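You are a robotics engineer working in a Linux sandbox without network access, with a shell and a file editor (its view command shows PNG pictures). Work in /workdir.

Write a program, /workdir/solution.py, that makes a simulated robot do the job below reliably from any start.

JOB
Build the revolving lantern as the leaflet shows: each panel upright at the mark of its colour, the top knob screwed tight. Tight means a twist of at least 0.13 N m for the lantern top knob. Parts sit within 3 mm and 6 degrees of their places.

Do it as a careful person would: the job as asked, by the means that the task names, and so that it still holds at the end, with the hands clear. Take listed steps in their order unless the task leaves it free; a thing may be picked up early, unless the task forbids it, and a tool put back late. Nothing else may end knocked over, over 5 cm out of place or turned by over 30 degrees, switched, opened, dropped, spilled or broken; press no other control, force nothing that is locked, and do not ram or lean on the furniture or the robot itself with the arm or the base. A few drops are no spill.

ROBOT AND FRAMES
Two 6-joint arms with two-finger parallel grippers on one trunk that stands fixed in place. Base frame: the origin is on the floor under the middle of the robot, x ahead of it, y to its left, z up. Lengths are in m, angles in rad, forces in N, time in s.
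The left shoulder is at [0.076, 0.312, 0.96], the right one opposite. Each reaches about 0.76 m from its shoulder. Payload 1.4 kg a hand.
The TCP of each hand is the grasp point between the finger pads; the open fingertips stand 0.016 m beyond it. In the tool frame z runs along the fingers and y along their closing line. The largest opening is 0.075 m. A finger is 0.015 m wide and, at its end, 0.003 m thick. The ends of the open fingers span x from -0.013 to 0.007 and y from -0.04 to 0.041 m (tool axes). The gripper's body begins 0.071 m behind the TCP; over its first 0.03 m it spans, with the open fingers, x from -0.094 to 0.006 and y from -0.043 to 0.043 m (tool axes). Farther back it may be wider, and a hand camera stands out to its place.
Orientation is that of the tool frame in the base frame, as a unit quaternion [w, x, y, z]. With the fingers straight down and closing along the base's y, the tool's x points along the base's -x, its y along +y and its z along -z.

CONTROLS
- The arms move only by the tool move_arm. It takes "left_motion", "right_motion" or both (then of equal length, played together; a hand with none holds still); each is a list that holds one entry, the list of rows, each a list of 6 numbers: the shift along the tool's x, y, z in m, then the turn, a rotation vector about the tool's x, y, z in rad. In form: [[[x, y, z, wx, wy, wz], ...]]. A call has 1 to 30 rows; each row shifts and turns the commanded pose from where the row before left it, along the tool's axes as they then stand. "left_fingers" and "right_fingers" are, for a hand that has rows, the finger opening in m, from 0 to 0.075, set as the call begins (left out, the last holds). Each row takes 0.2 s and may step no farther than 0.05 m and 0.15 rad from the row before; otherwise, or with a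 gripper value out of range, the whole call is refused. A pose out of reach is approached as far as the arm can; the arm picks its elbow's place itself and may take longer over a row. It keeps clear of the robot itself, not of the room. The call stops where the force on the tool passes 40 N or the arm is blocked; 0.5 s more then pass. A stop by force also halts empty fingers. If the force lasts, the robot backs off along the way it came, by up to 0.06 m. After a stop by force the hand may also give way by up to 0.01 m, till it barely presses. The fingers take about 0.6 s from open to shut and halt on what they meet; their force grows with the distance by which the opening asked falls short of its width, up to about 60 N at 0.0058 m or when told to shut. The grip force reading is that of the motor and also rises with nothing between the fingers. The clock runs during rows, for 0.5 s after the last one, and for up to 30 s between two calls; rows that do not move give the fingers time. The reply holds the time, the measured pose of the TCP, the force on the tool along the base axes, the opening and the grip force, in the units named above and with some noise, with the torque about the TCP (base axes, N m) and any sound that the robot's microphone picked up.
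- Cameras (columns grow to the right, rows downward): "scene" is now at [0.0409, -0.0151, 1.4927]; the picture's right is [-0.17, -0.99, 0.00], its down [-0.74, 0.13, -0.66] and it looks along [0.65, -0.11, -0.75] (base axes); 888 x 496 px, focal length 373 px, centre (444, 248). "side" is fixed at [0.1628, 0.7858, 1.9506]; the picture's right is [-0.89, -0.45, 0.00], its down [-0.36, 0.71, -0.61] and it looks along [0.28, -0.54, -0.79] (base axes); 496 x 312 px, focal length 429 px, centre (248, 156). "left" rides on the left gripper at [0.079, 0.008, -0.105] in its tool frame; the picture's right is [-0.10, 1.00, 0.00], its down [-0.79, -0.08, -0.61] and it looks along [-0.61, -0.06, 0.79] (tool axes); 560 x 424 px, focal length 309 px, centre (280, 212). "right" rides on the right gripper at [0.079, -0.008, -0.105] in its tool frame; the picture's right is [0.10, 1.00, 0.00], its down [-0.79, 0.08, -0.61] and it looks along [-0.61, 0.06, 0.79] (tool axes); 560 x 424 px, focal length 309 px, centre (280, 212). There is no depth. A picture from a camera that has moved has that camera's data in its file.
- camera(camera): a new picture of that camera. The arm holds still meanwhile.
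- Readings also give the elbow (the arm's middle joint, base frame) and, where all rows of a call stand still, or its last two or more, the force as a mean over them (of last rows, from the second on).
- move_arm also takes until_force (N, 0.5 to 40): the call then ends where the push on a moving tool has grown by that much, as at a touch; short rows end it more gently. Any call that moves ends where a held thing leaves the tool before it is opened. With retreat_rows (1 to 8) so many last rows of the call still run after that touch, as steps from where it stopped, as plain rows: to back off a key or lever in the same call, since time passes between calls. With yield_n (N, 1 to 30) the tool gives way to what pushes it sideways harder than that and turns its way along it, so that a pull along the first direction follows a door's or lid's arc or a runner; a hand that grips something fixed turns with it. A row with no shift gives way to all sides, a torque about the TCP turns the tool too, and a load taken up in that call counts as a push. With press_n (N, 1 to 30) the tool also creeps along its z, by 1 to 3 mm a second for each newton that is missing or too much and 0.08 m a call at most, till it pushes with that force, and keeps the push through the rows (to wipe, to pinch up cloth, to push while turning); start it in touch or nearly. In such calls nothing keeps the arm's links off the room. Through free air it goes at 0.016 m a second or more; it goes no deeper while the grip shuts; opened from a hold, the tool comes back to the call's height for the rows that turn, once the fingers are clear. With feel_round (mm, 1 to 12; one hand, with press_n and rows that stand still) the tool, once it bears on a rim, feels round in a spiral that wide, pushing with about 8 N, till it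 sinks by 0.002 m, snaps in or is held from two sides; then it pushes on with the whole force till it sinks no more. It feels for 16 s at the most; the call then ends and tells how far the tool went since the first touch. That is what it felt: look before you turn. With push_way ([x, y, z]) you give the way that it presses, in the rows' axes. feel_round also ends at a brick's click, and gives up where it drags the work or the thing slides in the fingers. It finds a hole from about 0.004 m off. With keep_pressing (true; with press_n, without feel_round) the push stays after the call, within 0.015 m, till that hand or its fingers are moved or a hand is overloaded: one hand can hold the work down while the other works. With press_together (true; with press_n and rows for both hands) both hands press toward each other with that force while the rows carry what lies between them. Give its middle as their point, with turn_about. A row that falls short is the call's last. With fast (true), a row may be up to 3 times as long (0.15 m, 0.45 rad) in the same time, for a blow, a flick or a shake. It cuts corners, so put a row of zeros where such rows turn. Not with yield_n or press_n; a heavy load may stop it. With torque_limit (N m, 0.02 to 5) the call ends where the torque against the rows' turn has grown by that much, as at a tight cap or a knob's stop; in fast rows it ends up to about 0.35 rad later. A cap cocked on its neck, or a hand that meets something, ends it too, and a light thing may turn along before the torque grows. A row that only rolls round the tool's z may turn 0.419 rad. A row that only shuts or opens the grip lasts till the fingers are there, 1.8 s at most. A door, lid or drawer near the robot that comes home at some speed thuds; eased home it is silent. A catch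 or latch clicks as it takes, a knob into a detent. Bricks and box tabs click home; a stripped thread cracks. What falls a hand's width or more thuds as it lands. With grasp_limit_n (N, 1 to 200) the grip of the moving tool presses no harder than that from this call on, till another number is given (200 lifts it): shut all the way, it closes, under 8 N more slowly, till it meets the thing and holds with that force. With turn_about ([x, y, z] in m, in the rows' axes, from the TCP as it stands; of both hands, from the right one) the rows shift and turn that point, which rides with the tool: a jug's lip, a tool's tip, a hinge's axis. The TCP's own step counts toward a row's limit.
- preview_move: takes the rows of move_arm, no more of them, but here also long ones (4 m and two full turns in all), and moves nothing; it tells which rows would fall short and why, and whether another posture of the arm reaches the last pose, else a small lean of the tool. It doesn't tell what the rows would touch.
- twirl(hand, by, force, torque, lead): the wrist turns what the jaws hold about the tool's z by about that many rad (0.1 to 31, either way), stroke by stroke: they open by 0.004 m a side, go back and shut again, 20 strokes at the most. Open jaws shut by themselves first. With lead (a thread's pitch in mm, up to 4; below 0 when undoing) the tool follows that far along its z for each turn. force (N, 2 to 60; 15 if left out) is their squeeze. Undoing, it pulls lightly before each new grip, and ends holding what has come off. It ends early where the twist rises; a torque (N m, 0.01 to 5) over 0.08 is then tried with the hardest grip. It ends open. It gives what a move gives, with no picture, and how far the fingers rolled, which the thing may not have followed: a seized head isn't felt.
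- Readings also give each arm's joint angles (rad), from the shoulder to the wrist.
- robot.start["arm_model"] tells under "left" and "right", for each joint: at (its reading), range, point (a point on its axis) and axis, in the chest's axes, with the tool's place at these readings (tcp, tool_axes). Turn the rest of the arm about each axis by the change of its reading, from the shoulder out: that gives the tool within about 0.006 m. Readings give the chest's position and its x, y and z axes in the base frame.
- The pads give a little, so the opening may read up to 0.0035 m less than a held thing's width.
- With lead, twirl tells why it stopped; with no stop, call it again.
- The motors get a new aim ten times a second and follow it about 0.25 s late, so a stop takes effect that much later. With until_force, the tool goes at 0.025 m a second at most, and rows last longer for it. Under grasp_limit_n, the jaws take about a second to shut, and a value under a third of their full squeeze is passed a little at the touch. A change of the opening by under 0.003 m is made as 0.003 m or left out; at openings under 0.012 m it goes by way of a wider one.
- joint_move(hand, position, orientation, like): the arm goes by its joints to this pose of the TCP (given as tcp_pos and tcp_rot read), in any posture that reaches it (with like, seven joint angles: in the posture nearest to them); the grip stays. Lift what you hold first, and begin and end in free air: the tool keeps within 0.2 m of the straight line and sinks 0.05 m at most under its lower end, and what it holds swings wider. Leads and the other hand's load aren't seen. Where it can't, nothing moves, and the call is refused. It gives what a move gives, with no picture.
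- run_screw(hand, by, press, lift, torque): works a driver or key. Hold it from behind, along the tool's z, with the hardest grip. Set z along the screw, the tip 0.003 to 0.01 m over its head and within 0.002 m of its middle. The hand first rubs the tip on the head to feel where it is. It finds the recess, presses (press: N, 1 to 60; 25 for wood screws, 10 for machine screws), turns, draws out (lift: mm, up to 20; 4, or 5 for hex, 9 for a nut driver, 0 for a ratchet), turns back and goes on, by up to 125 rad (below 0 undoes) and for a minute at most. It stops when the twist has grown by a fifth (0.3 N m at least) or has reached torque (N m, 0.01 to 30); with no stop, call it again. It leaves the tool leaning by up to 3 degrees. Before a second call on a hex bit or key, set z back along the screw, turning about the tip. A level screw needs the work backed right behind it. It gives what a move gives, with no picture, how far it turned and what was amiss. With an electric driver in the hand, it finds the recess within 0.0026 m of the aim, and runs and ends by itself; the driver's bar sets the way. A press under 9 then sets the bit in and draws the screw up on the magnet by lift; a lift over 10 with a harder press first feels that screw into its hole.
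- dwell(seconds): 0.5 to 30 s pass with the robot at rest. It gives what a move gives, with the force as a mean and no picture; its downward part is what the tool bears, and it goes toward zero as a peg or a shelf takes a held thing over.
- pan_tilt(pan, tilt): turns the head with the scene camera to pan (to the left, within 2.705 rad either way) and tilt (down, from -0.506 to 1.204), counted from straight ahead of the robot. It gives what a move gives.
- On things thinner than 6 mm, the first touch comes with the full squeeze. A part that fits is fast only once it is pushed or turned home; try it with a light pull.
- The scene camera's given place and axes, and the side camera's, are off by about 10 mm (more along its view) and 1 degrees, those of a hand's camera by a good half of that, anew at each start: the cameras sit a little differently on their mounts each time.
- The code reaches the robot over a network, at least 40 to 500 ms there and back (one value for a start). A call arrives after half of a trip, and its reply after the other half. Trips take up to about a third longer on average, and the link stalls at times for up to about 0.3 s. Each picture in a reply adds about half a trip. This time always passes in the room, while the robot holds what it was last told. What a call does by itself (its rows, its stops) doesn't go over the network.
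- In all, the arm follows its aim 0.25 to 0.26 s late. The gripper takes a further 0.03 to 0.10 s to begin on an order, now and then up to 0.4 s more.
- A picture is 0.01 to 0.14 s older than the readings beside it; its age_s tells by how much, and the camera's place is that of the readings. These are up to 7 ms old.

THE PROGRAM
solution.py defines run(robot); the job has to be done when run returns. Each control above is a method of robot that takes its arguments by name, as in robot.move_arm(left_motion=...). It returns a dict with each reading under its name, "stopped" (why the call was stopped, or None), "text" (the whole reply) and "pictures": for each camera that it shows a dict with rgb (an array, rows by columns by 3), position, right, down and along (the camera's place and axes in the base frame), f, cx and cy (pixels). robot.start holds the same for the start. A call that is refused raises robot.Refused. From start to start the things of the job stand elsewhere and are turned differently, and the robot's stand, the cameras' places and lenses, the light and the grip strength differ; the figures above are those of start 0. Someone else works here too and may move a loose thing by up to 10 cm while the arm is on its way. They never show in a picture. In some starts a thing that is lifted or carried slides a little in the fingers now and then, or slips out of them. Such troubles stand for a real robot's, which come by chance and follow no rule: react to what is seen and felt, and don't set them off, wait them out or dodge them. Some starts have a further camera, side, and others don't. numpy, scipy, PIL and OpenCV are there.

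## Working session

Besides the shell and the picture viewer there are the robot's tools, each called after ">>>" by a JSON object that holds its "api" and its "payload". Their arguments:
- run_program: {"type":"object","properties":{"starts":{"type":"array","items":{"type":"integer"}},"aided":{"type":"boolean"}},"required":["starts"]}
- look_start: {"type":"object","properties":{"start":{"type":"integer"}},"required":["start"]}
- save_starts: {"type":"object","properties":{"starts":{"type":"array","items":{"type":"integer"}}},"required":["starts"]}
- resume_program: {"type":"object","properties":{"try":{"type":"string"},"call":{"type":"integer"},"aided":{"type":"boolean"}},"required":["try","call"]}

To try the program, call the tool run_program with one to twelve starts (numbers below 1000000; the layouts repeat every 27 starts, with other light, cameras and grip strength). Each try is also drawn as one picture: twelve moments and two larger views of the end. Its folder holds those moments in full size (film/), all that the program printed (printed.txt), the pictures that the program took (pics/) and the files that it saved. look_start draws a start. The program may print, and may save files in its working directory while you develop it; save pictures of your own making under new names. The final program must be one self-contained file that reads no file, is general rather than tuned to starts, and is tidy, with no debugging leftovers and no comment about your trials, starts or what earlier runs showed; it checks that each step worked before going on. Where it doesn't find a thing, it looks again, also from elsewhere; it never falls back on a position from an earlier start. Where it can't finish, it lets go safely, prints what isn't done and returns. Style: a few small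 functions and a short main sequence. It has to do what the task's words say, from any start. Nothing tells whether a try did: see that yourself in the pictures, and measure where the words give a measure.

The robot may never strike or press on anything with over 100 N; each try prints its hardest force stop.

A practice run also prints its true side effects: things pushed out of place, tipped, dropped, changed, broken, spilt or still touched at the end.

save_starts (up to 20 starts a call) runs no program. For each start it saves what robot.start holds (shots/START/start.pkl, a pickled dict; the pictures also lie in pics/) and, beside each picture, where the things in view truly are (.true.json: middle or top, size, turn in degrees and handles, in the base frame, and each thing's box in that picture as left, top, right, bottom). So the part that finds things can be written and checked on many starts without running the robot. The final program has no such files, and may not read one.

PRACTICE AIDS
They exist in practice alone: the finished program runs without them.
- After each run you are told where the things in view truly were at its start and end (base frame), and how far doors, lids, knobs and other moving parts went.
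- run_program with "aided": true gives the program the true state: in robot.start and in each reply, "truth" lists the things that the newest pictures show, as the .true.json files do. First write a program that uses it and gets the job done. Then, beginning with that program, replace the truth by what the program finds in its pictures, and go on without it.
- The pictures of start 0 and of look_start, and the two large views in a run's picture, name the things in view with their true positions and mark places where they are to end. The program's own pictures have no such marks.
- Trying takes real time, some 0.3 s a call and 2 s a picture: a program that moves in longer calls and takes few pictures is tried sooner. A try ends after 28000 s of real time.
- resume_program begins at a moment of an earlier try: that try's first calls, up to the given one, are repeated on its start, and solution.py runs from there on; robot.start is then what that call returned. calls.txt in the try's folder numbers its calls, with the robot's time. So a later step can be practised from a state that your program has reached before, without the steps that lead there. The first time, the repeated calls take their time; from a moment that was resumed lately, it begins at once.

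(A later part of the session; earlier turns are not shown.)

```bash
cd /workdir; cat src/p4_vision.py src/p5_arm.py
```

```text
# ---------------------------------------------------------------- seeing

# Per material: mean and spread of log red/green, log blue/green and log brightness, against the table's.
TINTS = {
    "table": ([0.01, 0.0, -0.1], [0.05, 0.035, 0.3]),
    "red": ([0.92, -0.08, -0.35], [0.19, 0.05, 0.35]),
    "wood": ([0.43, -0.38, -0.35], [0.05, 0.07, 0.45]),
    "block": ([0.51, -0.19, -0.4], [0.05, 0.05, 0.3]),
    "brass": ([0.35, -0.54, -0.45], [0.12, 0.09, 0.35]),
    "white": ([0.28, -0.07, 0.2], [0.06, 0.06, 0.25]),
    "yellow": ([0.44, -0.72, -0.05], [0.06, 0.11, 0.3]),
    "green": ([-0.2, -0.31, -0.5], [0.14, 0.07, 0.35]),
    "blue": ([-0.12, 0.34, -0.4], [0.12, 0.1, 0.35]),
    "grey": ([0.25, -0.02, -0.85], [0.06, 0.045, 0.3]),
    "other": ([0.4, -0.1, -0.3], [0.6, 0.5, 1.2]),
}
GOLDEN = [M["wood"], M["brass"], M["yellow"]]


def likeness(tint):
    """Per material, how much each pixel looks like it."""
    looks = []
    for mean, spread in TINTS.values():
        d2 = (((tint - np.float32(mean)) / np.float32(spread)) ** 2).sum(-1)
        looks.append((1 + d2 / 8) ** -5.5 / np.prod(spread))
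    looks = np.array(looks, np.float32)
    looks /= looks.sum(0)
    wood, brass, yellow = looks[GOLDEN]
    looks[GOLDEN] = wood + 0.7 * brass, brass + 0.7 * (wood + yellow), yellow + 0.7 * brass
    return looks


def sample(image, pixels):
    """The image's values at these places; the middle of its first pixel is (0.5, 0.5)."""
    xy = (pixels.reshape(len(pixels), -1, 2) - 0.5).astype(np.float32)
    values = cv2.remap(image, xy, None, cv2.INTER_LINEAR, borderMode=cv2.BORDER_REPLICATE)
    return values.reshape(pixels.shape[:-1] + image.shape[2:])


def camera_pose(picture):
    axes = np.array([picture["right"], picture["down"], picture["along"]]).T
    return frame(Rotation.from_matrix(axes).as_matrix(), picture["position"])


class View:
    """A picture, the place of its camera and how much each pixel looks like each material."""

    def __init__(self, picture, pose, earlier_tint=None):
        self.image, self.pose = picture["rgb"].astype(np.float32), pose
        self.f, self.centre = picture["f"], np.array([picture["cx"], picture["cy"]])
        self.size = np.array(self.image.shape[1::-1])
        logs = np.log(cv2.GaussianBlur(self.image, (0, 0), 0.6) + 10)
        tint = np.dstack([logs[..., 0] - logs[..., 1], logs[..., 2] - logs[..., 1], logs.mean(2)])
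        self.table_tint = self.find_table_tint(tint, earlier_tint)
        self.looks = likeness(tint - self.table_tint)

    def find_table_tint(self, tint, earlier):
        pixels = np.mgrid[4:self.size[0]:8, 4:self.size[1]:8].reshape(2, -1).T
        spots = self.on_level(pixels, TABLE)
        values = tint[pixels[:, 1], pixels[:, 0]][(np.abs(spots[:, :2] - [0.55, 0]) < [0.3, 0.55]).all(1)]
        teal = values[(values[:, 0] < -0.08) & (np.abs(values[:, 1]) < 0.22) & (values[:, 2] > 4)]
        if len(teal) < 100 and earlier is not None:
            return earlier
        return np.median(teal, axis=0) if len(teal) else np.array([-0.26, 0, 4.95])

    @property
    def eye(self):
        return self.pose[:3, 3]

    def project(self, points):
        local = (points - self.eye) @ self.pose[:3, :3]
        return local[..., :2] / np.maximum(local[..., 2:], 0.01) * self.f + self.centre

    def rays(self, pixels):
        return unit(np.c_[(pixels - self.centre) / self.f, np.ones(len(pixels))]) @ self.pose[:3, :3].T

    def on_level(self, pixels, height):
        rays = self.rays(pixels)
        return self.eye + rays * ((height - self.eye[2]) / np.minimum(rays[:, 2:], -1e-3))

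    def inside(self, pixels, border=3):
        return ((pixels > border) & (pixels < self.size - border)).all(-1)

    def unexplained(self, bodies):
        """The looks, with what these bodies account for made to look like the table."""
        looks = self.looks.copy()
        for body in bodies:
            for material, points in body.shape.solids:
                points = apply(body.pose, points)
                if ((points - self.eye) @ self.pose[:3, 2]).min() > 0.02:
                    outline = cv2.convexHull(self.project(points).round().astype(np.int32))
                    for m in {M[material], *GOLDEN, M["white" if body.name in MARKS else material]}:
                        cv2.fillConvexPoly(looks[m], outline, 0)
                        cv2.polylines(looks[m], [outline], True, 0, 3)
        looks[M["table"]] = np.minimum(looks[M["table"]] + (self.looks - looks).sum(0), 1)
        return looks

    def read(self, looks, points, materials):
        """How much the places of these points look like their materials; nothing outside the picture."""
        pixels = self.project(points)
        x, y = np.moveaxis(np.clip(pixels, 0, self.size - 1).astype(int), -1, 0)
        return looks[materials, y, x] * self.inside(pixels, 0)

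    def stencil(self, bodies, others=(), across=16):
        """A grid of points over the bodies as they would show: points, materials, which are on them and which beside."""
        pixels = np.clip(self.project(np.vstack([apply(b.pose, b.shape.corners) for b in bodies])),
                         -self.size, 2 * self.size)
        low, high = pixels.min(0), pixels.max(0)
        step = max(np.sqrt(np.prod(high - low)) / across, 1)
        grid = np.mgrid[low[0] - 1.5 * step:high[0] + 2 * step:step, low[1] - 1.5 * step:high[1] + 2 * step:step]
        rays = self.rays(grid.reshape(2, -1).T)
        depth, material, owner = cast([*bodies, *others], self.eye, rays)
        on = (owner >= 0) & (owner < len(bodies))
        beside = cv2.dilate(on.reshape(grid.shape[1:]).astype(np.uint8), np.ones((3, 3))).ravel().astype(bool) & ~on
        depth[beside] = np.median(depth[on]) if on.any() else 1
        keep = on | beside
        return self.eye + rays[keep] * depth[keep, None], material[keep], on[keep], beside[keep]

    def agreement(self, bodies, others, materials=MATERIALS[:-1]):
        """How much the picture looks like the bodies where it should show these materials, and at how many points."""
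        points, material, on, _ = self.stencil(bodies, others, across=60)
        use = on & np.isin(material, [M[name] for name in materials]) & self.inside(self.project(points))
        return self.read(self.looks, points[use], material[use]).sum() / max(use.sum(), 1), use.sum()


class Outline:
    """The points of the bodies' edges that a view should show, and the materials on their two sides."""

    def __init__(self, view, bodies, others, creases=False):
        rows = []
        for number, body in enumerate(bodies):
            shape, T = body.shape, body.pose
            facing = np.einsum("nsk,nk->ns", shape.sides, apply(inverse(T), view.eye) - shape.points) > 0
            use = (facing[:, 0] != facing[:, 1]) | facing.all(1) & shape.sharp & creases
            ways = shape.tangents[use] * shape.length[use, None]
            rows.append(np.c_[apply(T, shape.points[use]), ways @ T[:3, :3].T, np.full(use.sum(), number)])
        rows = np.vstack(rows)
        rows = rows[view.inside(view.project(rows[:, :3])) & ((rows[:, :3] - view.eye) @ view.pose[:3, 2] > 0.02)]
        points, pixels = rows[:, :3], view.project(rows[:, :3])
        along = view.project(points + rows[:, 3:6]) - pixels
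        normals = unit(along)[:, ::-1] * [1, -1]
        rays = view.rays(np.vstack([pixels, pixels - 1.2 * normals, pixels + 1.2 * normals]))
        depth, material, owner = (a.reshape(3, -1) for a in cast(bodies + others, view.eye, rays))
        distance = norm(points - view.eye)
        own = (owner[1:] >= 0) & (owner[1:] < len(bodies))
        clear = (depth[0] > distance - 1 * MM) & (own | (depth[1:] > distance - 1 * MM)).all(0)
        keep = clear & own.any(0) & (creases | (material[1] != material[2]))
        self.view, self.points, self.pixels, self.normals = view, points[keep], pixels[keep], normals[keep]
        self.bodies, self.number = bodies, rows[keep, 6].astype(int)
        self.material, self.own = material[1:, keep], own[:, keep] & (material[1:, keep] != M["other"])
        self.weight = np.minimum(norm(along[keep]) / 4, 1) * np.where(self.material[0] == self.material[1], 0.3, 1)

    def measure(self, reach):
        """Score each place across each edge point: is an edge there, with the right materials beside it?"""
        steps = np.arange(-reach - 2, reach + 2.1, 0.5)
        lines = self.pixels[:, None] + self.normals[:, None] * steps[:, None]
        tangents = self.normals[:, None, ::-1] * [1, -1]
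        colours = sum(sample(self.view.image, lines + t * tangents) for t in (-1.2, 0, 1.2)) / 3
        change = norm(colours[:, 5:-3] - colours[:, 3:-5])
        step = np.zeros(change.shape)
        for side in (0, 1):
            for material in np.unique(self.material[side, self.own[side]]):
                rows = self.own[side] & (self.material[side] == material)
                look = sample(self.view.looks[material], lines[rows])
                near = np.maximum(*((look[:, :-8], look[:, 2:-6]), (look[:, 8:], look[:, 6:-2]))[side])
                far = (look[:, 8:], look[:, :-8])[side]
                behind = self.material[1 - side, rows, None]
                contrast = np.where(behind == material, far, 1 - np.where(behind == M["other"], 0.6, 0.85) * far)
                step[rows] += near * contrast / self.own[:, rows].sum(0)[:, None]
        peak = np.pad((change[:, 1:-1] >= change[:, :-2]) & (change[:, 1:-1] > change[:, 2:]), ((0, 0), (1, 1)))
        before, after = np.roll(change, 1, 1), np.roll(change, -1, 1)
        self.offsets = steps[4:-4] + peak * 0.25 * (after - before) / (2 * change - before - after + 1e-6)
        self.scores = peak * step * change / (change + 12)

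    def motion(self, play):
        """How far each point moves across its edge, in pixels, as the play's thing shifts and turns."""
        local = apply(inverse(self.view.pose), self.points)
        slope = np.c_[self.normals, -(self.normals * local[:, :2]).sum(1) / local[:, 2]] * self.view.f / local[:, 2:]
        slope = slope @ self.view.pose[:3, :3].T @ play.pivot[:3, :3]
        moved = np.array([(body in play.bodies()) - (play.thing is self.view) for body in self.bodies])
        return np.c_[slope, np.cross(apply(inverse(play.pivot), self.points), slope)] * moved[self.number, None]


class Play(namedtuple("Play", "thing pivot spread")):
    """How far a body with all on it, or a view, may be off along and about the pivot frame's axes (mm, degrees)."""

    def bodies(self):
        return self.thing.family() if isinstance(self.thing, Body) else []


class Match(namedtuple("Match", "found shown information")):
    """Per body, how much of its edges a fit has found and how much should show; and how well the plays are known."""

    def share(self, *bodies):
        return sum(self.found[body] for body in bodies) / (self.count(*bodies) + 1)

    def count(self, *bodies):
        return sum(self.shown[body] for body in bodies)


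def fit(views, plays, world, reaches=(12, 5, 2.5, 2), fixed=()):
    """Move things within their plays till their edges, and those of the fixed bodies, lie on the views' edges."""
    bodies = list(dict.fromkeys([*fixed, *(body for play in plays for body in play.bodies())]))
    others = [body for body in world if body not in bodies]
    prior = np.diag(np.ravel([play.spread * np.repeat([MM, DEG], 3) for play in plays]) ** -2)
    so_far, found, shown, information = np.zeros(len(prior)), [0] * len(bodies), [0] * len(bodies), 0 * prior
    for reach in reaches:
        outlines = [o for o in (Outline(v, bodies, others, creases=reach <= 2) for v in views) if len(o.points)]
        if not outlines:
            break
        for outline in outlines:
            outline.measure(reach)
        J = np.vstack([np.hstack([outline.motion(play) for play in plays]) for outline in outlines])
        offsets, scores, weight, number = (np.concatenate([getattr(outline, name) for outline in outlines])
                                           for name in ("offsets", "scores", "weight", "number"))
        d = np.zeros(len(prior))
        for width in np.geomspace(reach * 0.6, max(reach * 0.12, 0.5), 8):
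            vote = scores ** 2 * np.exp(-0.5 * ((offsets - (J @ d)[:, None]) / width) ** 2)
            w = weight * vote.sum(1) / (vote.sum(1) + 0.05) / max(width, 0.7) ** 2
            aim = (vote * offsets).sum(1) / (vote.sum(1) + 1e-9)
            information = J.T @ (J * w[:, None])
            d = np.linalg.solve(information + prior, J.T @ (w * aim) - prior @ so_far)
        hit = ((scores > 0.15) & (np.abs(offsets - (J @ d)[:, None]) < 1)).any(1)
        found, shown = np.bincount(number, weight * hit, len(bodies)), np.bincount(number, weight, len(bodies))
        so_far += d
        for play, step in zip(plays, d.reshape(-1, 6)):
            play.thing.pose = play.pivot @ nudge(step) @ inverse(play.pivot) @ play.thing.pose
    return Match(dict(zip(bodies, found)), dict(zip(bodies, shown)), information)


def on_table(body, spread=(15, 15, 1.5, 0.5, 0.5, 15)):
    return Play(body, frame(p=body.middle), spread)


def resting(shape, R, spot, level=TABLE):
    """The pose of a shape that lies so turned on a level, with its middle over the spot."""
    return frame(R, np.r_[spot[:2] - (R @ shape.middle)[:2], level - (shape.corners @ R[2]).min()])


def likely_poses(view, body, looks, turns, low, high):
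    """Where on the table, between two corners, the picture looks like the body: scores and poses, best first."""
    size = np.sort(np.ptp(body.shape.corners, axis=0))[1]
    main, found = body.shape.material[0], []
    step = np.clip(size / 10, 2.5 * MM, 10 * MM)
    spots = np.mgrid[low[0]:high[0]:step, low[1]:high[1]:step].reshape(2, -1).T
    spots = np.c_[spots, np.full(len(spots), TABLE + min(size / 2, 12 * MM))]
    blur = max(view.f * size / norm(spots.mean(0) - view.eye) / 6, 0.5)
    seen = cv2.GaussianBlur(looks[list(set(body.shape.material) - {M["other"]})].sum(0), (0, 0), blur)
    spots = spots[view.read(seen[None], spots, 0) > 0.15]
    tiles = np.round(spots[:, :2] / (0.2 * (view.eye[2] - TABLE)))
    for tile in np.unique(tiles, axis=0):
        near = spots[(tiles == tile).all(1)] * [1, 1, 0]
        for R in turns:
            body.pose = resting(body.shape, R, near.mean(0))
            points, material, on, beside = view.stencil(body.family())
            solid = on & (material != M["other"])
            points = points + (near - near.mean(0))[:, None]
            within, around = (mask / max(mask.sum(), 1) for mask in (solid, beside))
            scores = view.read(looks, points, np.where(solid, material, main)) @ (within - 0.5 * around)
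            scores *= 0.3 + 0.7 * view.read(looks, points, M["table"]) @ around
            found.append((scores.max(), resting(body.shape, R, near[scores.argmax()])))
    return sorted(found, key=lambda item: -item[0])


def search(view, body, world, turns, low, high):
    """Put the body where the view shows it best, and tell how well it fits there, from 0 to 1."""
    before, tried, best = body.pose, [], (0, body.pose)
    looks = view.unexplained([other for other in world if other not in body.family()])
    for score, pose in likely_poses(view, body, looks, turns, low, high):
        if score < 0.1 or len(tried) == 4:
            break
        if all(norm(pose[:3, 3] - other[:3, 3]) > 0.015 or norm(gap(pose, other)[3:]) > 20 * DEG for other in tried):
            tried.append(pose)
            body.pose = pose
            share = fit([view], [on_table(body)], world).share(*body.family())
            best = max(best, (np.sqrt(share * score), body.pose), key=lambda item: item[0])
    body.pose = best[1] if best[0] else before
    return best[0]


# ---------------------------------------------------------------- an arm

# Joints: swing, shoulder, elbow, wrist pitch, wrist swing, roll.
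LOWEST = np.array([-2.2, -1.2, 0.42, -1.535, -1.535, -2.059])
HIGHEST = np.array([2.2, 2.05, 2.7, 1.535, 1.535, 2.059])
MOST_TRIM = np.repeat([0.015, 0.03], 3)
TALK = 0
FOREARM, CRANK = np.hypot(0.245, 0.06), np.arctan2(0.06, 0.245)


def chain(root, q):
    """The frames of the upper arm, the forearm, the wrist and the tool at these joint angles."""
    swing, shoulder, elbow, pitch, side, roll = np.moveaxis(q, -1, 0)
    upper = frame(rz(swing), root) @ frame(ry(shoulder), (0.02, 0, 0))
    fore = upper @ frame(ry(elbow - CRANK), (0, 0, 0.264))
    wrist = fore @ frame(ry(pitch + CRANK), (0, 0, FOREARM))
    return upper, fore, wrist, wrist @ frame(rx(-side) @ rz(roll), (0, 0, 0.074)) @ frame(p=(0.044, 0, 0.1663))


def joints(root, T):
    """The joint angles for these poses of the tool. Out of reach, the elbow is straight."""
    centre = apply(T, np.array([-0.044, 0, -0.1663])) - root
    swing = heading(centre)
    R = rz(-swing) @ T[..., :3, :3]
    pitch = np.arctan2(R[..., 0, 2], R[..., 2, 2]) % (2 * np.pi)
    out, high = norm(centre[..., :2]) - 0.02 - 0.074 * np.sin(pitch), centre[..., 2] - 0.074 * np.cos(pitch)
    bend = np.arccos(np.clip((out ** 2 + high ** 2 - 0.264 ** 2 - FOREARM ** 2) / (2 * 0.264 * FOREARM), -1, 1))
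    shoulder = np.arctan2(out, high) - np.arctan2(FOREARM * np.sin(bend), 0.264 + FOREARM * np.cos(bend))
    return np.stack([swing, shoulder, bend + CRANK, pitch - shoulder - bend - CRANK,
                     np.arcsin(np.clip(R[..., 1, 2], -1, 1)), np.arctan2(R[..., 1, 0], R[..., 1, 1])], -1)


def rows_through(start, poses, step):
    """The rows that lead the commanded pose from start through the poses in straight lines."""
    rows = []
    for pose in poses:
        d = gap(start, pose)
        count = int(max(norm(d[:3]) / step, norm(d[3:]) / min(4 * step, 0.14))) + 1
        rows += [[*map(float, turn(-d[3:] * i / count) @ d[:3] / count), *map(float, d[3:] / count)]
                 for i in range(count)]
        start = pose
    return rows


class Arm:
    """One arm. Its poses are true ones: the readings are put right by the joints' offsets."""

    def __init__(self, robot, name):
        self.robot, self.name, self.root = robot, name, np.array([0.06, 0.3 * SIDE[name], 0.96])
        self.offsets, self.trim = np.zeros(6), np.zeros(6)
        self.hand = Body("hand", palm_shape(SIDE[name]))
        self.fingers = [Body("finger", FINGERS[side], parent=self.hand) for side in (1, -1)]
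        self.knuckles = [Body("knuckle", KNUCKLE, parent=self.hand) for _ in (1, -1)]
        self.links = [Body("link", shape) for shape in LINKS]
        self.held = None
        self.note(robot.start)
        self.aim = self.reading
        self.mount = inverse(self.reading) @ camera_pose(robot.start["pictures"][name])

    @property
    def pose(self):
        return self.hand.pose

    def bodies(self):
        return self.hand.family() + self.links

    def note(self, reply):
        """Take in the readings of a reply."""
        swing, shoulder, _, elbow, pitch, side, roll = reply[f"{self.name}_joint angles"]
        s = SIDE[self.name]
        T = chain(self.root, np.array([-s * swing, shoulder, elbow, pitch, s * (side - np.pi / 2), -s * roll]))[-1]
        self.width = reply[f"{self.name}_gripper_width"]
        self.stand_at(frame(T[:3, :3], reply[f"{self.name}_tcp_pos"]))

    def stand_at(self, reading):
        self.reading, self.q = reading, joints(self.root, reading) + self.offsets
        for body, T in zip(self.links + [self.hand], chain(self.root, self.q)):
            body.pose = T
        self.spread_fingers(self.width)

    def spread_fingers(self, width):
        for finger, knuckle, side in zip(self.fingers, self.knuckles, (1, -1)):
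            finger.local = frame(p=(0, side * width / 2, 0))
            knuckle.local = frame(p=(0, side * (width / 2 + 0.012), 0))

    def leeway(self, T):
        """How far the joints are from their limits at these poses; below zero is out of reach."""
        q = joints(self.root, T) - self.offsets
        return np.minimum(q - LOWEST, HIGHEST - q).min(-1)

    def clearance(self, q, obstacles, limit, slack=0.0):
        """How near the arm and what it holds come to the obstacles, the table and the trunk, at each row of angles.

        The fingers count as so much farther off as slack tells.
        """
        frames, nearest = chain(self.root, q), np.full(len(q), limit)
        riders = [(body, frames[-1] @ inverse(self.pose) @ body.pose) for body in self.hand.family()]
        for body, T in riders + list(zip(self.links[1:], frames[1:])):
            corners, shape, bonus = apply(T, body.shape.corners), body.shape, slack * (body in self.fingers)
            trunk = np.maximum(corners[..., 0] - 0.14, corners[..., 2] - 0.9)
            nearest = np.minimum(nearest, np.minimum(corners[..., 2] - TABLE, trunk).min(1) + bonus)
            reach = norm(shape.corners - shape.middle).max() + limit
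            near = np.isfinite(obstacles.query(apply(T, shape.middle), distance_upper_bound=reach)[0]) & (nearest > 0)
            if near.any():
                distance = obstacles.query(apply(T[near], shape.skin), distance_upper_bound=limit)[0].min(1)
                nearest[near] = np.minimum(nearest[near], distance + bonus)
        return nearest

    def skin_at(self, T):
        """Points on the arm and what it holds, if the tool were at this pose."""
        now = self.reading
        self.stand_at(chain(self.root, joints(self.root, T) - self.offsets)[-1])
        points = skin(self.bodies())
        self.stand_at(now)
        return points

    def between(self, a, b, step):
        """Joint angles from a to b, so close that no part of the hand goes much over step from one to the next."""
        ends = chain(self.root, np.array([a, b]))[-1]
        d = gap(*ends)
        return np.linspace(a, b, int(max(norm(d[:3]), 0.2 * norm(d[3:]), 0.15 * np.abs(b - a).max()) / step) + 2)

    def route(self, goal, obstacles, margin):
        """A short chain of joint angles from here to the goal pose that keeps clear of the obstacles, or None."""
        ends, random = np.array([self.q, joints(self.root, goal)]), np.random.default_rng(0)
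        room = self.clearance(ends, obstacles, margin)
        spread = random.uniform(0.05, 0.5, (300, 1)) * [0.6, 1, 1, 1, 0.5, 0.7]
        nodes = ends[0] + random.uniform(-0.3, 1.3, (300, 1)).clip(0, 1) * (ends[1] - ends[0])
        nodes += spread * (random.normal(size=(300, 6)) - [0, 0.8, 0, 0, 0, 0])
        nodes = nodes[(np.minimum(nodes - LOWEST, HIGHEST - nodes) > 0.07).all(1)]

        def free(a, b):
            q = self.between(a, b, 0.012)
            places = chain(self.root, np.vstack([ends, q]))[-1][:, :3, 3]
            allowed = (0.8 * room + 0.15 * norm(places[2:, None] - places[:2])).min(1)
            return (self.clearance(q, obstacles, margin) >= np.minimum(allowed, margin * 0.99)).all()

        if free(*ends):
            return list(ends)
        nodes = np.vstack([ends, nodes[self.clearance(nodes, obstacles, margin) >= margin][:90]])
        cost, checked = norm((nodes[:, None] - nodes) * [4, 4, 3, 2, 2, 1]) + 0.3, set()
        for _ in range(400):
            length, before = dijkstra(cost, indices=1, return_predecessors=True)
            if not np.isfinite(length[0]):
                break
            path = [0]
            while path[-1] != 1:
                path.append(before[path[-1]])
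            for i, j in zip(path, path[1:]):
                if (i, j) not in checked and not free(nodes[i], nodes[j]):
                    cost[i, j] = cost[j, i] = 0
                    break
                checked.add((i, j))
            else:
                return list(nodes[path])
        return None

    def follow(self, poses, step=0.03, fingers=None, rest=0, **options):
        """Lead the tool through the poses. Raises Trouble if it is stopped or loses what it holds."""
        aims = chain(self.root, joints(self.root, np.array(poses)) - self.offsets)[-1]
        aims = frame(turn(self.trim[3:]) @ aims[:, :3, :3], aims[:, :3, 3] + self.trim[:3])
        rows = rows_through(self.aim, aims, step) + [[0.0] * 6] * rest
        if fingers is not None:
            options[f"{self.name}_fingers"] = float(np.clip(fingers, 0, 0.075))
        for first in range(0, len(rows), 30):
            reply = self.robot.move_arm(**{f"{self.name}_motion": [rows[first:first + 30]]}, **options)
            self.note(reply)
            if reply["stopped"] or "short" in reply["text"]:
                print(reply["text"].split("head pan")[-1])
                self.aim, self.trim = self.reading, np.zeros(6)
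                raise Trouble(f"the {self.name} arm stopped: {reply['stopped'] or 'out of reach'}")
        self.aim = aims[-1]

    def pass_through(self, route, **options):
        """Follow a chain of joint angles."""
        q = np.vstack([self.between(a, b, 0.04)[1:] for a, b in zip(route, route[1:])])
        self.trim = np.zeros(6)
        self.follow(chain(self.root, q)[-1], 0.045, **options)

    def line(self, T, step=0.015, **options):
        """Go to the pose in a straight line."""
        self.follow([T], step, **options)

    def settle(self, T, within=1 * MM, way=-UP, tries=4):
        """Ease up to the pose along this way, and again, making up for what the soft joints lag, till it is near."""
        for n in range(tries):
            self.follow([shifted(T, -0.009 * way), T], 0.004)
            lever = self.held.pose[:3, 3] - self.pose[:3, 3] if self.held else np.zeros(3)
            miss = np.r_[T[:3, 3] - self.pose[:3, 3], self.pose[:3, :3] @ gap(self.pose, T)[3:]]
            tip = miss[:3] + np.cross(miss[3:], lever)
            near = norm(tip * [1, 1, 0.6]) < within
            self.trim = np.clip(self.trim + miss * (0.3 if near else 0.9 / (1 + 0.5 * n)), -MOST_TRIM, MOST_TRIM)
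            print("    settle", (tip * 1e3).round(1)) if TALK else 0
            if near:
                return

    def set_fingers(self, width, force=200):
        reply = self.robot.move_arm(**{f"{self.name}_motion": [[[0.0] * 6]],
                                       f"{self.name}_fingers": float(np.clip(width, 0, 0.075))}, grasp_limit_n=force)
        self.note(reply)
```

```bash
cd /workdir; cat src/p6_cell.py; echo ------; cat src/p7_handling.py
```

```text
# ---------------------------------------------------------------- the workplace

STANDING, LYING = np.eye(3)[None], rz(degrees(0, 360, 30)) @ ry(-np.pi / 2)
TURNS = {"base": rz(degrees(0, 90, 10)), "stand": rz(degrees(0, 180, 10)), "rack": rz(degrees(0, 180, 10)),
         "roof": rz(degrees(0, 90, 10)), "drum": STANDING, "light": STANDING, "knob": np.vstack([LYING, STANDING])}
TABLE_TOP = np.array([[0.2, -0.6], [0.8, 0.6]])
WIDE = (40, 20, 10, 5, 2.5, 2)


class Cell:
    """The robot and what it knows of the things on the table."""

    def __init__(self, robot):
        self.robot, self.arms = robot, [Arm(robot, name) for name in SIDE]
        self.things, self.tints, self.head_error = {}, {}, np.eye(4)

    def world(self):
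        return list(dict.fromkeys([*self.things.values(), *(body for arm in self.arms for body in arm.bodies())]))

    def obstacles(self, arm, *more):
        """All that the arm has to keep clear of."""
        own = arm.bodies()
        return cKDTree(np.vstack([skin([body for body in self.world() if body not in own]), *more]))

    def view(self, arm=None):
        """A new picture from the arm's camera, or from the head's."""
        name = arm.name if arm else "scene"
        picture = self.robot.camera(camera=name)["pictures"][name]
        pose = arm.pose @ arm.mount if arm else self.head_error @ camera_pose(picture)
        view = View(picture, pose, self.tints.get(name))
        self.tints[name] = view.table_tint
        return view

    def discover(self, view, name):
        """Find a thing of the kit anywhere on the table; a block is found with the parts that stand in it."""
        body = Body(name, SHAPES[name])
        for k in range(4):
            if name == "stand":
                Body(f"post {k + 1}", SHAPES["post"], frame(p=((k - 1.5) * 48 * MM, 0, 10 * MM)), body)
            if name == "rack":
                Body("panel", SHAPES["other"], frame(p=(0, (k - 1.5) * 50 * MM, 6 * MM)), body)
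        quality = search(view, body, self.world() + body.children, TURNS[name], *TABLE_TOP)
        if quality > 0.3:
            if name == "rack":
                self.tell_panels(view, body)
            if name == "base":
                self.tell_marks(view, body)
            self.things.update({part.name: part for part in body.family()})
        return quality

    def tell_panels(self, view, rack):
        scores = []
        for panel in rack.children:
            others = [body for body in self.world() + rack.family() if body is not panel]
            scores.append({colour: view.agreement([Body(colour, SHAPES[colour], panel.pose)], others, [colour])[0]
                           for colour in MARKS})
        order = max(itertools.permutations(MARKS), key=lambda order: sum(s[c] for s, c in zip(scores, order)))
        for panel, colour in zip(rack.children, order):
            panel.name, panel.shape = colour, SHAPES[colour]

    def tell_marks(self, view, base):
        """Turn the base's model by quarters till its marks have the colours that the picture shows."""
        others = [body for body in self.world() if body is not base]
        base.pose = max(base.pose @ frame(rz(degrees(0, 360, 90))), key=lambda T: view.agreement(
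            [Body("base", base.shape, T)], others, ["yellow", "green", "blue"])[0])

    def travel(self, arm, goal, margin=0.015, **options):
        route = arm.route(goal, self.obstacles(arm), margin)
        if route is None:
            raise Trouble(f"the {arm.name} arm finds no free way")
        arm.pass_through(route, **options)

    def parking(self, arm):
        return np.array([SIDE[arm.name], -0.15, 1.75, 1.42, 0, 0])

    def park(self, arm):
        if np.abs(arm.q - self.parking(arm)).max() > 0.15:
            self.travel(arm, chain(arm.root, self.parking(arm))[-1], 0.025)

    def make_room(self, arm):
        for other in self.arms:
            if other is not arm:
                self.park(other)

    def debug(self, view, label):
        pass

    def vantages(self, arm, point, near, far, margin, *more):
        """Poses of the tool, clear of things, from which its camera sees the point."""
        random = np.random.default_rng(len(self.tints) + int(1e4 * abs(arm.q.sum())))
        ways = unit(random.normal(size=(4000, 3)) * [1, 1, 0] + UP * random.uniform(0.3, 2, (4000, 1)))
        R = rz(heading(ways)) @ ry(np.pi + np.arccos(ways[:, 2])) @ rz(random.uniform(-np.pi, np.pi, 4000)) @ ry(0.39)
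        T = frame(R, point + ways * random.uniform(near, far, (4000, 1)) - R @ arm.mount[:3, 3])
        T = T[(arm.leeway(T) > 0.1) & (norm(T[:, :2, 3] - arm.root[:2]) > 0.2) & (T[:, 0, 3] > 0.18)][:150]
        return T[arm.clearance(joints(arm.root, T), self.obstacles(arm, *more), margin) >= margin] if len(T) else T

    def locate(self, view, body, spread=(15, 15, 1.5, 0.5, 0.5, 15), reaches=WIDE[1:]):
        """Fit a thing on the table to the view; if it isn't where it was, search round there. The match, or None."""
        before = body.pose
        for searching in (False, True):
            if searching:
                corners = body.middle[:2] + [[-0.13], [0.13]]
                if search(view, body, self.world(), TURNS.get(body.name, LYING), *corners) < 0.3:
                    break
                if body.name == "base":
                    self.tell_marks(view, body)
            match = fit([view], [on_table(body, spread)], self.world(), reaches)
            self.share = match.share(*body.family())
            if match.share(*body.family()) > (0.45 if searching else 0.55) and match.count(*body.family()) > 12:
                return match
            body.pose = before
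        body.pose = before
        return None


def clear_view(cell):
    """Swing the arms up and aside, and turn the head to the table."""
    for arm in cell.arms:
        raised = np.minimum(arm.q + [0, -0.2, 0, 0.05, 0, 0], HIGHEST - 0.06)
        arm.pass_through([arm.q, raised, cell.parking(arm)])
    cell.robot.pan_tilt(pan=0, tilt=1.0)


def survey(cell):
    """Find the kit in the head's picture."""
    cell.make_room(None)
    view, cell.things = cell.view(), {}
    for name in TURNS:
        cell.discover(view, name)
    return view


def solve_calibration(cell, shots, mounts):
    """The base's pose, and per arm the joints' offsets and the camera's shift, that make all pictures agree."""
    hands, angles, seen, weights = map(np.array, zip(*shots))
    roots, guess = np.array([arm.root for arm in cell.arms]), cell.things["base"].pose

    def unpack(x):
        base = frame(rz(heading(guess[:3, 0]) + x[-1]), [*guess[:2, 3] + x[-3:-1], TABLE])
        return base, *x[:-3].reshape(2, 2, 6)

    def misses(x):
        base, offsets, shifts = unpack(x)
        placed = np.array([mount for mount, _ in mounts]) @ nudge(shifts)
        cameras = chain(roots[hands], angles + offsets[hands])[-1] @ placed[hands]
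        return np.concatenate([np.ravel(offsets / [0.01, 0.02, 0.02, 0.03, 0.02, 0.07]),
                               *(weight @ shift for (_, weight), shift in zip(mounts, shifts)),
                               np.einsum("nij,nj->ni", weights, gap(cameras @ seen, base)).ravel()])

    result = least_squares(misses, np.zeros(27), loss="soft_l1", f_scale=2, x_scale=0.01)
    return np.abs(result.fun).max(), *unpack(result.x)


def whitener(information, floor):
    """The matrix that turns a miss into standard deviations; floor (mm, degrees) is what a fit can't do better than."""
    covariance = 0.25 * np.linalg.inv(information + np.eye(6)) + np.diag(np.repeat(np.multiply(floor, [MM, DEG]), 3) ** 2)
    return np.linalg.cholesky(np.linalg.inv(covariance)).T


def find_mount(cell, arm, view):
    """Where the camera truly sits on the hand, by the fingers in its picture, and how well that is known."""
    play = Play(view, view.pose, (4, 4, 9, 0.4, 0.4, 0.4))
    match = fit([view], [play], arm.bodies(), (30, 15, 8, 4, 2.5), fixed=arm.fingers)
    prior = np.diag((play.spread * np.repeat([MM, DEG], 3)) ** -2)
    return inverse(arm.pose) @ view.pose, whitener(match.information + prior / 4, (0.3, 0.02))


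def varied(arm, poses, count):
    """So many of the poses, as unlike each other as can be, in an order that keeps the way short."""
    q = joints(arm.root, poses) * [2, 2, 2, 1, 1, 0.6]
    chosen, tour = [np.argmin(norm(joints(arm.root, poses) - arm.q))], []
    while len(chosen) < count:
        chosen.append(np.argmax(norm(q[:, None] - q[chosen]).min(1)))
    while chosen:
        tour.append(chosen.pop(np.argmin(norm(q[chosen] - q[tour[-1]])) if tour else 0))
    return poses[tour]


def calibrate(cell):
    """Look at the base from several sides with each hand, to learn how the readings differ from the truth.

    Returns the views, or nothing if they contradict each other, as when the base was moved meanwhile.
    """
    base, shots, views = cell.things["base"], [], []
    mounts = [(arm.mount, np.eye(6) * 100) for arm in cell.arms]
    for k, arm in enumerate(cell.arms):
        cell.make_room(arm)
        for n, pose in enumerate(varied(arm, cell.vantages(arm, base.pose[:3, 3] + 0.04 * UP, 0.26, 0.44, 0.055), 5)):
            cell.travel(arm, pose, 0.045, fingers=0.075, rest=1)
            view, before = cell.view(arm), base.middle
            if n == 0:
                mounts[k] = find_mount(cell, arm, view)
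                arm.mount = mounts[k][0]
            match = cell.locate(view, base, (25, 25, 25, 4, 4, 5), WIDE)
            if not match or norm(base.middle - before) > 0.045:
                print("base lost", cell.share, base.middle - before)
                return None
            to_middle = np.kron(np.eye(2), base.pose[:3, :3])
            to_middle[:3, 3:] = np.cross(base.pose[:3, :3].T, base.middle - base.pose[:3, 3]).T
            weight = whitener(to_middle.T @ match.information @ to_middle, (1, 0.15))
            shots.append((k, arm.q - arm.offsets, inverse(view.pose) @ base.pose, weight))
            views.append(view)
            worst, pose, offsets, shifts = solve_calibration(cell, shots, mounts)
            if worst > 7:
                print("contradiction", worst)
                return None
            base.pose = pose
            for one, offset, shift, (mount, _) in zip(cell.arms, offsets, shifts, mounts):
                one.offsets, one.mount = offset, mount @ nudge(shift)
                one.stand_at(one.reading)
    print("calibration", worst.round(1), [(arm.offsets / DEG).round(1) for arm in cell.arms], base.pose[:3, 3], heading(base.pose[:3, 0]) / DEG)
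    for view, (k, q, _, _) in zip(views, shots):
        view.pose = chain(cell.arms[k].root, q + cell.arms[k].offsets)[-1] @ cell.arms[k].mount
    return views
------
# ---------------------------------------------------------------- taking and putting

# How a part is held: at which points, how wide it is there, how far beyond the TCP the point lies (all in mm),
# after how many degrees round its axis it offers the same sides again, and the grip's force.
Grip = namedtuple("Grip", "points width depth period force")
GRIPS = {
    "base": Grip([(0, 0, 168)], 5.8, 4, 15, 200),
    "light": Grip([(0, 0, 14)], 30, 11, 15, 25),
    "drum": Grip([(0, 0, 63.5)], 15.8, 9, 15, 30),
    "post": Grip([(0, 0, z) for z in (105, 117, 127)], 18, 2, 90, 200),
    "panel": Grip([(x, 0, 111) for x in (0, -15, 15, -30, 30)], 4.1, 3, 180, 200),
    "roof": Grip([(0, 0, 20)], 23.8, 9, 15, 200),
    "knob": Grip([(0, 0, 9)], 25.2, 10, 15, 200),
}
BACK = frame(p=(0, 0, -0.06))
Plan = namedtuple("Plan", "arm part grasp goal lift drop")


def kind(part):
    return "panel" if part.name in MARKS else part.name.split()[0]


def grasps(part):
    """Poses of the tool, in the part's frame, with the closing line level and the fingers at various slants."""
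    grip, T = GRIPS[kind(part)], part.pose
    lines = rz(degrees(0, 360, grip.period))[:, :, 1] @ T[:3, :3].T
    R = rz(heading(lines[np.abs(lines[:, 2]) < 0.2]) - np.pi / 2)[:, None] @ ry(np.pi - degrees(-50, 76, 5))
    points = apply(T, np.array(grip.points) * MM)
    return (inverse(T) @ frame(R, points[:, None, None] - R[..., 2] * grip.depth * MM)).reshape(-1, 4, 4)


def stations(T, rise):
    """The tool's poses at a place, on the way back along the fingers and on the way straight up."""
    return np.stack([T, T @ frame(p=BACK[:3, 3] / 2), T @ BACK, shifted(T, rise / 2 * UP), shifted(T, rise * UP)], -3)


def slant(T):
    """How far the fingers are from pointing straight down."""
    return np.pi - lean(T)


def options(cell, part, goals, lift, drop):
    """The arms, grasps and goals for a part that are in reach, the easiest first."""
    held, found = grasps(part), []
    for arm in cell.arms:
        leeway = arm.leeway(stations(part.pose @ held, lift)).min(-1)
        near = held[leeway > 0.01]
        if len(near):
            put = goals[:, None] @ near
            leeway = np.minimum(leeway[leeway > 0.01], arm.leeway(stations(put, drop)).min(-1))
            cost = 0.15 / (np.clip(leeway, 0, 0.5) + 0.1) + 0.3 * slant(put)
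            found += [(cost[i, j], arm, near[j], goals[i]) for i, j in np.argwhere(leeway > 0.01)]
    return [option[1:] for option in sorted(found, key=lambda option: option[0])]


def plan_move(cell, part, goals, lift, drop):
    """A way to take the part and put it at one of the goals that is in reach and clear of things, or None."""
    width, known = GRIPS[kind(part)].width * MM, {}
    others = cKDTree(skin([body for body in cell.things.values() if body not in part.family()]))
    own = cKDTree(skin(part.family()))

    def room(arm, T, rise, opening, obstacles, slack):
        key = arm, opening, obstacles, (T.round(3) + 0.0).tobytes()
        if key not in known:
            arm.spread_fingers(opening)
            q = joints(arm.root, stations(T, rise))
            known[key] = arm.clearance(q[:1], obstacles, 0.01, slack)[0]
            if known[key] >= 0.006:
                known[key] = arm.clearance(q[:5 if rise else 3], obstacles, 0.01, slack).min()
            arm.spread_fingers(arm.width)
        return known[key]

    reachable = options(cell, part, goals, lift, drop)
    for margin in (0.01, 0.006):
        for arm, grasp, goal in reachable:
            if (room(arm, goal @ grasp, drop, width + 0.008, others, 0.005) >= margin
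                    and room(arm, part.pose @ grasp, 0, width + 0.022, others, 0.004) >= margin
                    and room(arm, part.pose @ grasp, 0, width + 0.022, own, 0.008) >= margin):
                return Plan(arm, part, grasp, goal, lift, drop)
    return None


def pick(cell, plan):
    """Look at the part from close by and, if it is where the plan has it, take it. True if it is held."""
    arm, part, grip = plan.arm, plan.part, GRIPS[kind(plan.part)]
    cell.make_room(arm)
    planned = part.pose @ plan.grasp
    cell.travel(arm, planned @ BACK, fingers=grip.width * MM + 0.022, rest=1)
    view = cell.view(arm)
    if not cell.locate(view, part.parent or part):
        raise Trouble(f"the {part.name} is not to be seen where it was")
    if part.parent:
        fit([view], [Play(part, part.pose, (0.7, 0.7, 0.3, 2, 2, 1))], cell.world(), (8, 4, 2))
    change = gap(planned, part.pose @ plan.grasp)
    print(" pick", part.name, arm.name, "tilt", round(slant(planned) / DEG), "change", show(change), round(cell.share, 2))
    cell.debug(view, f"pick {part.name}")
    if norm(change[:3]) > 0.012 or norm(change[3:]) > 10 * DEG:
        return False
    arm.line(part.pose @ plan.grasp @ frame(p=(0, 0, -0.015)))
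    arm.settle(part.pose @ plan.grasp, 1.5 * MM, planned[:3, 2])
    arm.set_fingers(0, grip.force)
    if not -3.5 * MM < arm.width - grip.width * MM < 2 * MM or arm.width < 0.5 * MM:
        let_go(arm, 0.022)
        raise Trouble(f"the fingers missed the {part.name}")
    part.attach(arm.hand)
    part.local = shifted(inverse(plan.grasp), (part.local @ plan.grasp)[:3, 3] * [1, 0, 1])
    arm.held = part
    arm.line(shifted(arm.pose, (plan.lift + 0.003) * UP), 0.008)
    return True


def let_go(arm, extra=0.008, parent=None):
    """Open the fingers and draw the hand back along them."""
    arm.set_fingers(arm.width + extra + 0.002)
    if arm.held:
        arm.held.attach(parent)
        arm.held = None
    arm.line(arm.pose @ BACK)


def show(d):
    return (d * np.repeat([1e3, 1 / DEG], 3)).round(1)


# ---------------------------------------------------------------- fitting a part to the lantern

class Fitting:
    """One hand leads a part down onto its seat in the lantern while the other hand's camera watches."""

    def __init__(self, cell, plan):
        self.cell, self.arm, self.part, self.base = cell, plan.arm, plan.part, cell.things["base"]
        self.watcher, = (arm for arm in cell.arms if arm is not plan.arm)
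        self.seat = inverse(self.base.pose) @ plan.goal

    def tool(self, height, aside=(0, 0)):
        """The tool's pose that holds the part so high over its seat."""
        return self.base.pose @ self.seat @ frame(p=(*aside, height)) @ inverse(self.part.local)

    def miss(self):
        return gap(self.base.pose @ self.seat, self.part.pose)

    def watch(self, height, top):
        """Bring the watcher to where it sees the part's foot at this height, across the other camera's line of sight."""
        cell, watcher, at = self.cell, self.watcher, self.tool(height)
        foot, corners = at @ self.part.local, self.part.shape.corners
        rim = apply(foot, corners[corners[:, 2] < 3 * MM])
        swept = [self.arm.skin_at(T) for T in stations(self.tool(0), top)]
        poses = cell.vantages(watcher, foot[:3, 3], 0.22, 0.4, 0.035, *swept)
        if not len(poses):
            raise Trouble("there is no place to watch from")
        eyes, hiders = (poses @ watcher.mount)[:, :3, 3], list(cell.things.values())
        hiders += [Body("hand", body.shape, at @ body.local) for body in self.arm.fingers + self.arm.knuckles]
        seen = [(cast(hiders, eye, unit(rim - eye))[0] > norm(rim - eye)).mean() for eye in eyes]
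        cost = np.abs(unit(eyes - foot[:3, 3]) @ unit((at @ self.arm.mount)[:3, 3] - foot[:3, 3])) - 2 * np.array(seen)
        cost += 0.8 * unit(eyes - foot[:3, 3])[:, 2] ** 2 + 0.15 * norm(joints(watcher.root, poses) - watcher.q)
        cost += 4 * norm(eyes - foot[:3, 3])
        cell.travel(watcher, poses[cost.argmin()], 0.025, fingers=0.075, rest=1)
        if not cell.locate(cell.view(watcher), self.base):
            raise Trouble("the lantern is not to be seen where it was")

    def sight(self, play=None):
        """See with both cameras where the lantern stands and how the part lies."""
        views = [self.cell.view(self.arm), self.cell.view(self.watcher)]
        plays = [on_table(self.base, (4, 4, 1.5, 0.3, 0.3, 2)), Play(views[1], frame(p=self.base.middle), (3, 3, 3, 0.5, 0.5, 0.5)),
                 play or Play(self.part, self.arm.pose, (3, 0.7, 3, 1, 3, 1.5))]
        before = self.part.local, self.base.pose, views[1].pose
        match = fit(views, plays, self.cell.world(), (14, 7, 3.5, 2, 2))
        print("  sight", round(match.share(self.base), 2), round(match.share(self.part), 2), "slid", show(gap(inverse(before[0]), inverse(self.part.local))),
              "base", show(gap(before[1], self.base.pose))[:3], "miss", show(self.miss()))
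        self.cell.debug(views, f"sight {self.part.name}")
        if match.share(self.base) < 0.45:
            raise Trouble("the lantern is not to be seen where it was")
        return match.share(self.part)

    def align(self, height):
        for _ in range(4):
            self.arm.settle(self.tool(height), 1.5 * MM, tries=2)
            if self.sight() < 0.3:
                raise Trouble(f"the {self.part.name} is not to be seen in the fingers")
            if norm(self.miss()[:2]) < 1.5 * MM and norm(self.miss()[3:]) < 1.2 * DEG:
                return

    def enter(self, height):
        """Get the part past the rim at this height; where it lands on the rim, lift it and try a little aside."""
        for n in range(18):
            aside = 0.4 * MM * np.sqrt(n) * np.array([np.cos(2.4 * n), np.sin(2.4 * n)])
            if n % 3 == 0:
                self.align(height + 7 * MM)
            self.arm.settle(self.tool(height + 4 * MM, aside), 0.9 * MM)
            before = self.miss()
            self.arm.line(self.tool(height - 8 * MM, aside), 0.003)
            print("  poke", n, round(height * 1e3), show(before)[:3], show(self.miss()))
            if self.miss()[2] < height - 3.5 * MM:
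                return
        raise Trouble(f"the {self.part.name} does not go in")

    def lower(self, height):
        """Lead the part down in short steps, as long as it follows."""
        step = 0.008
        while self.miss()[2] > height + 4 * MM:
            aim = max(self.miss()[2] - step, height - 2 * MM)
            self.arm.line(self.tool(aim), 0.005)
            print("  lower", round(aim * 1e3), show(self.miss()))
            if self.miss()[2] > aim + max(step / 2, 6 * MM):
                raise Trouble(f"the {self.part.name} sticks")
            step = min(1.5 * step, 0.025)
```

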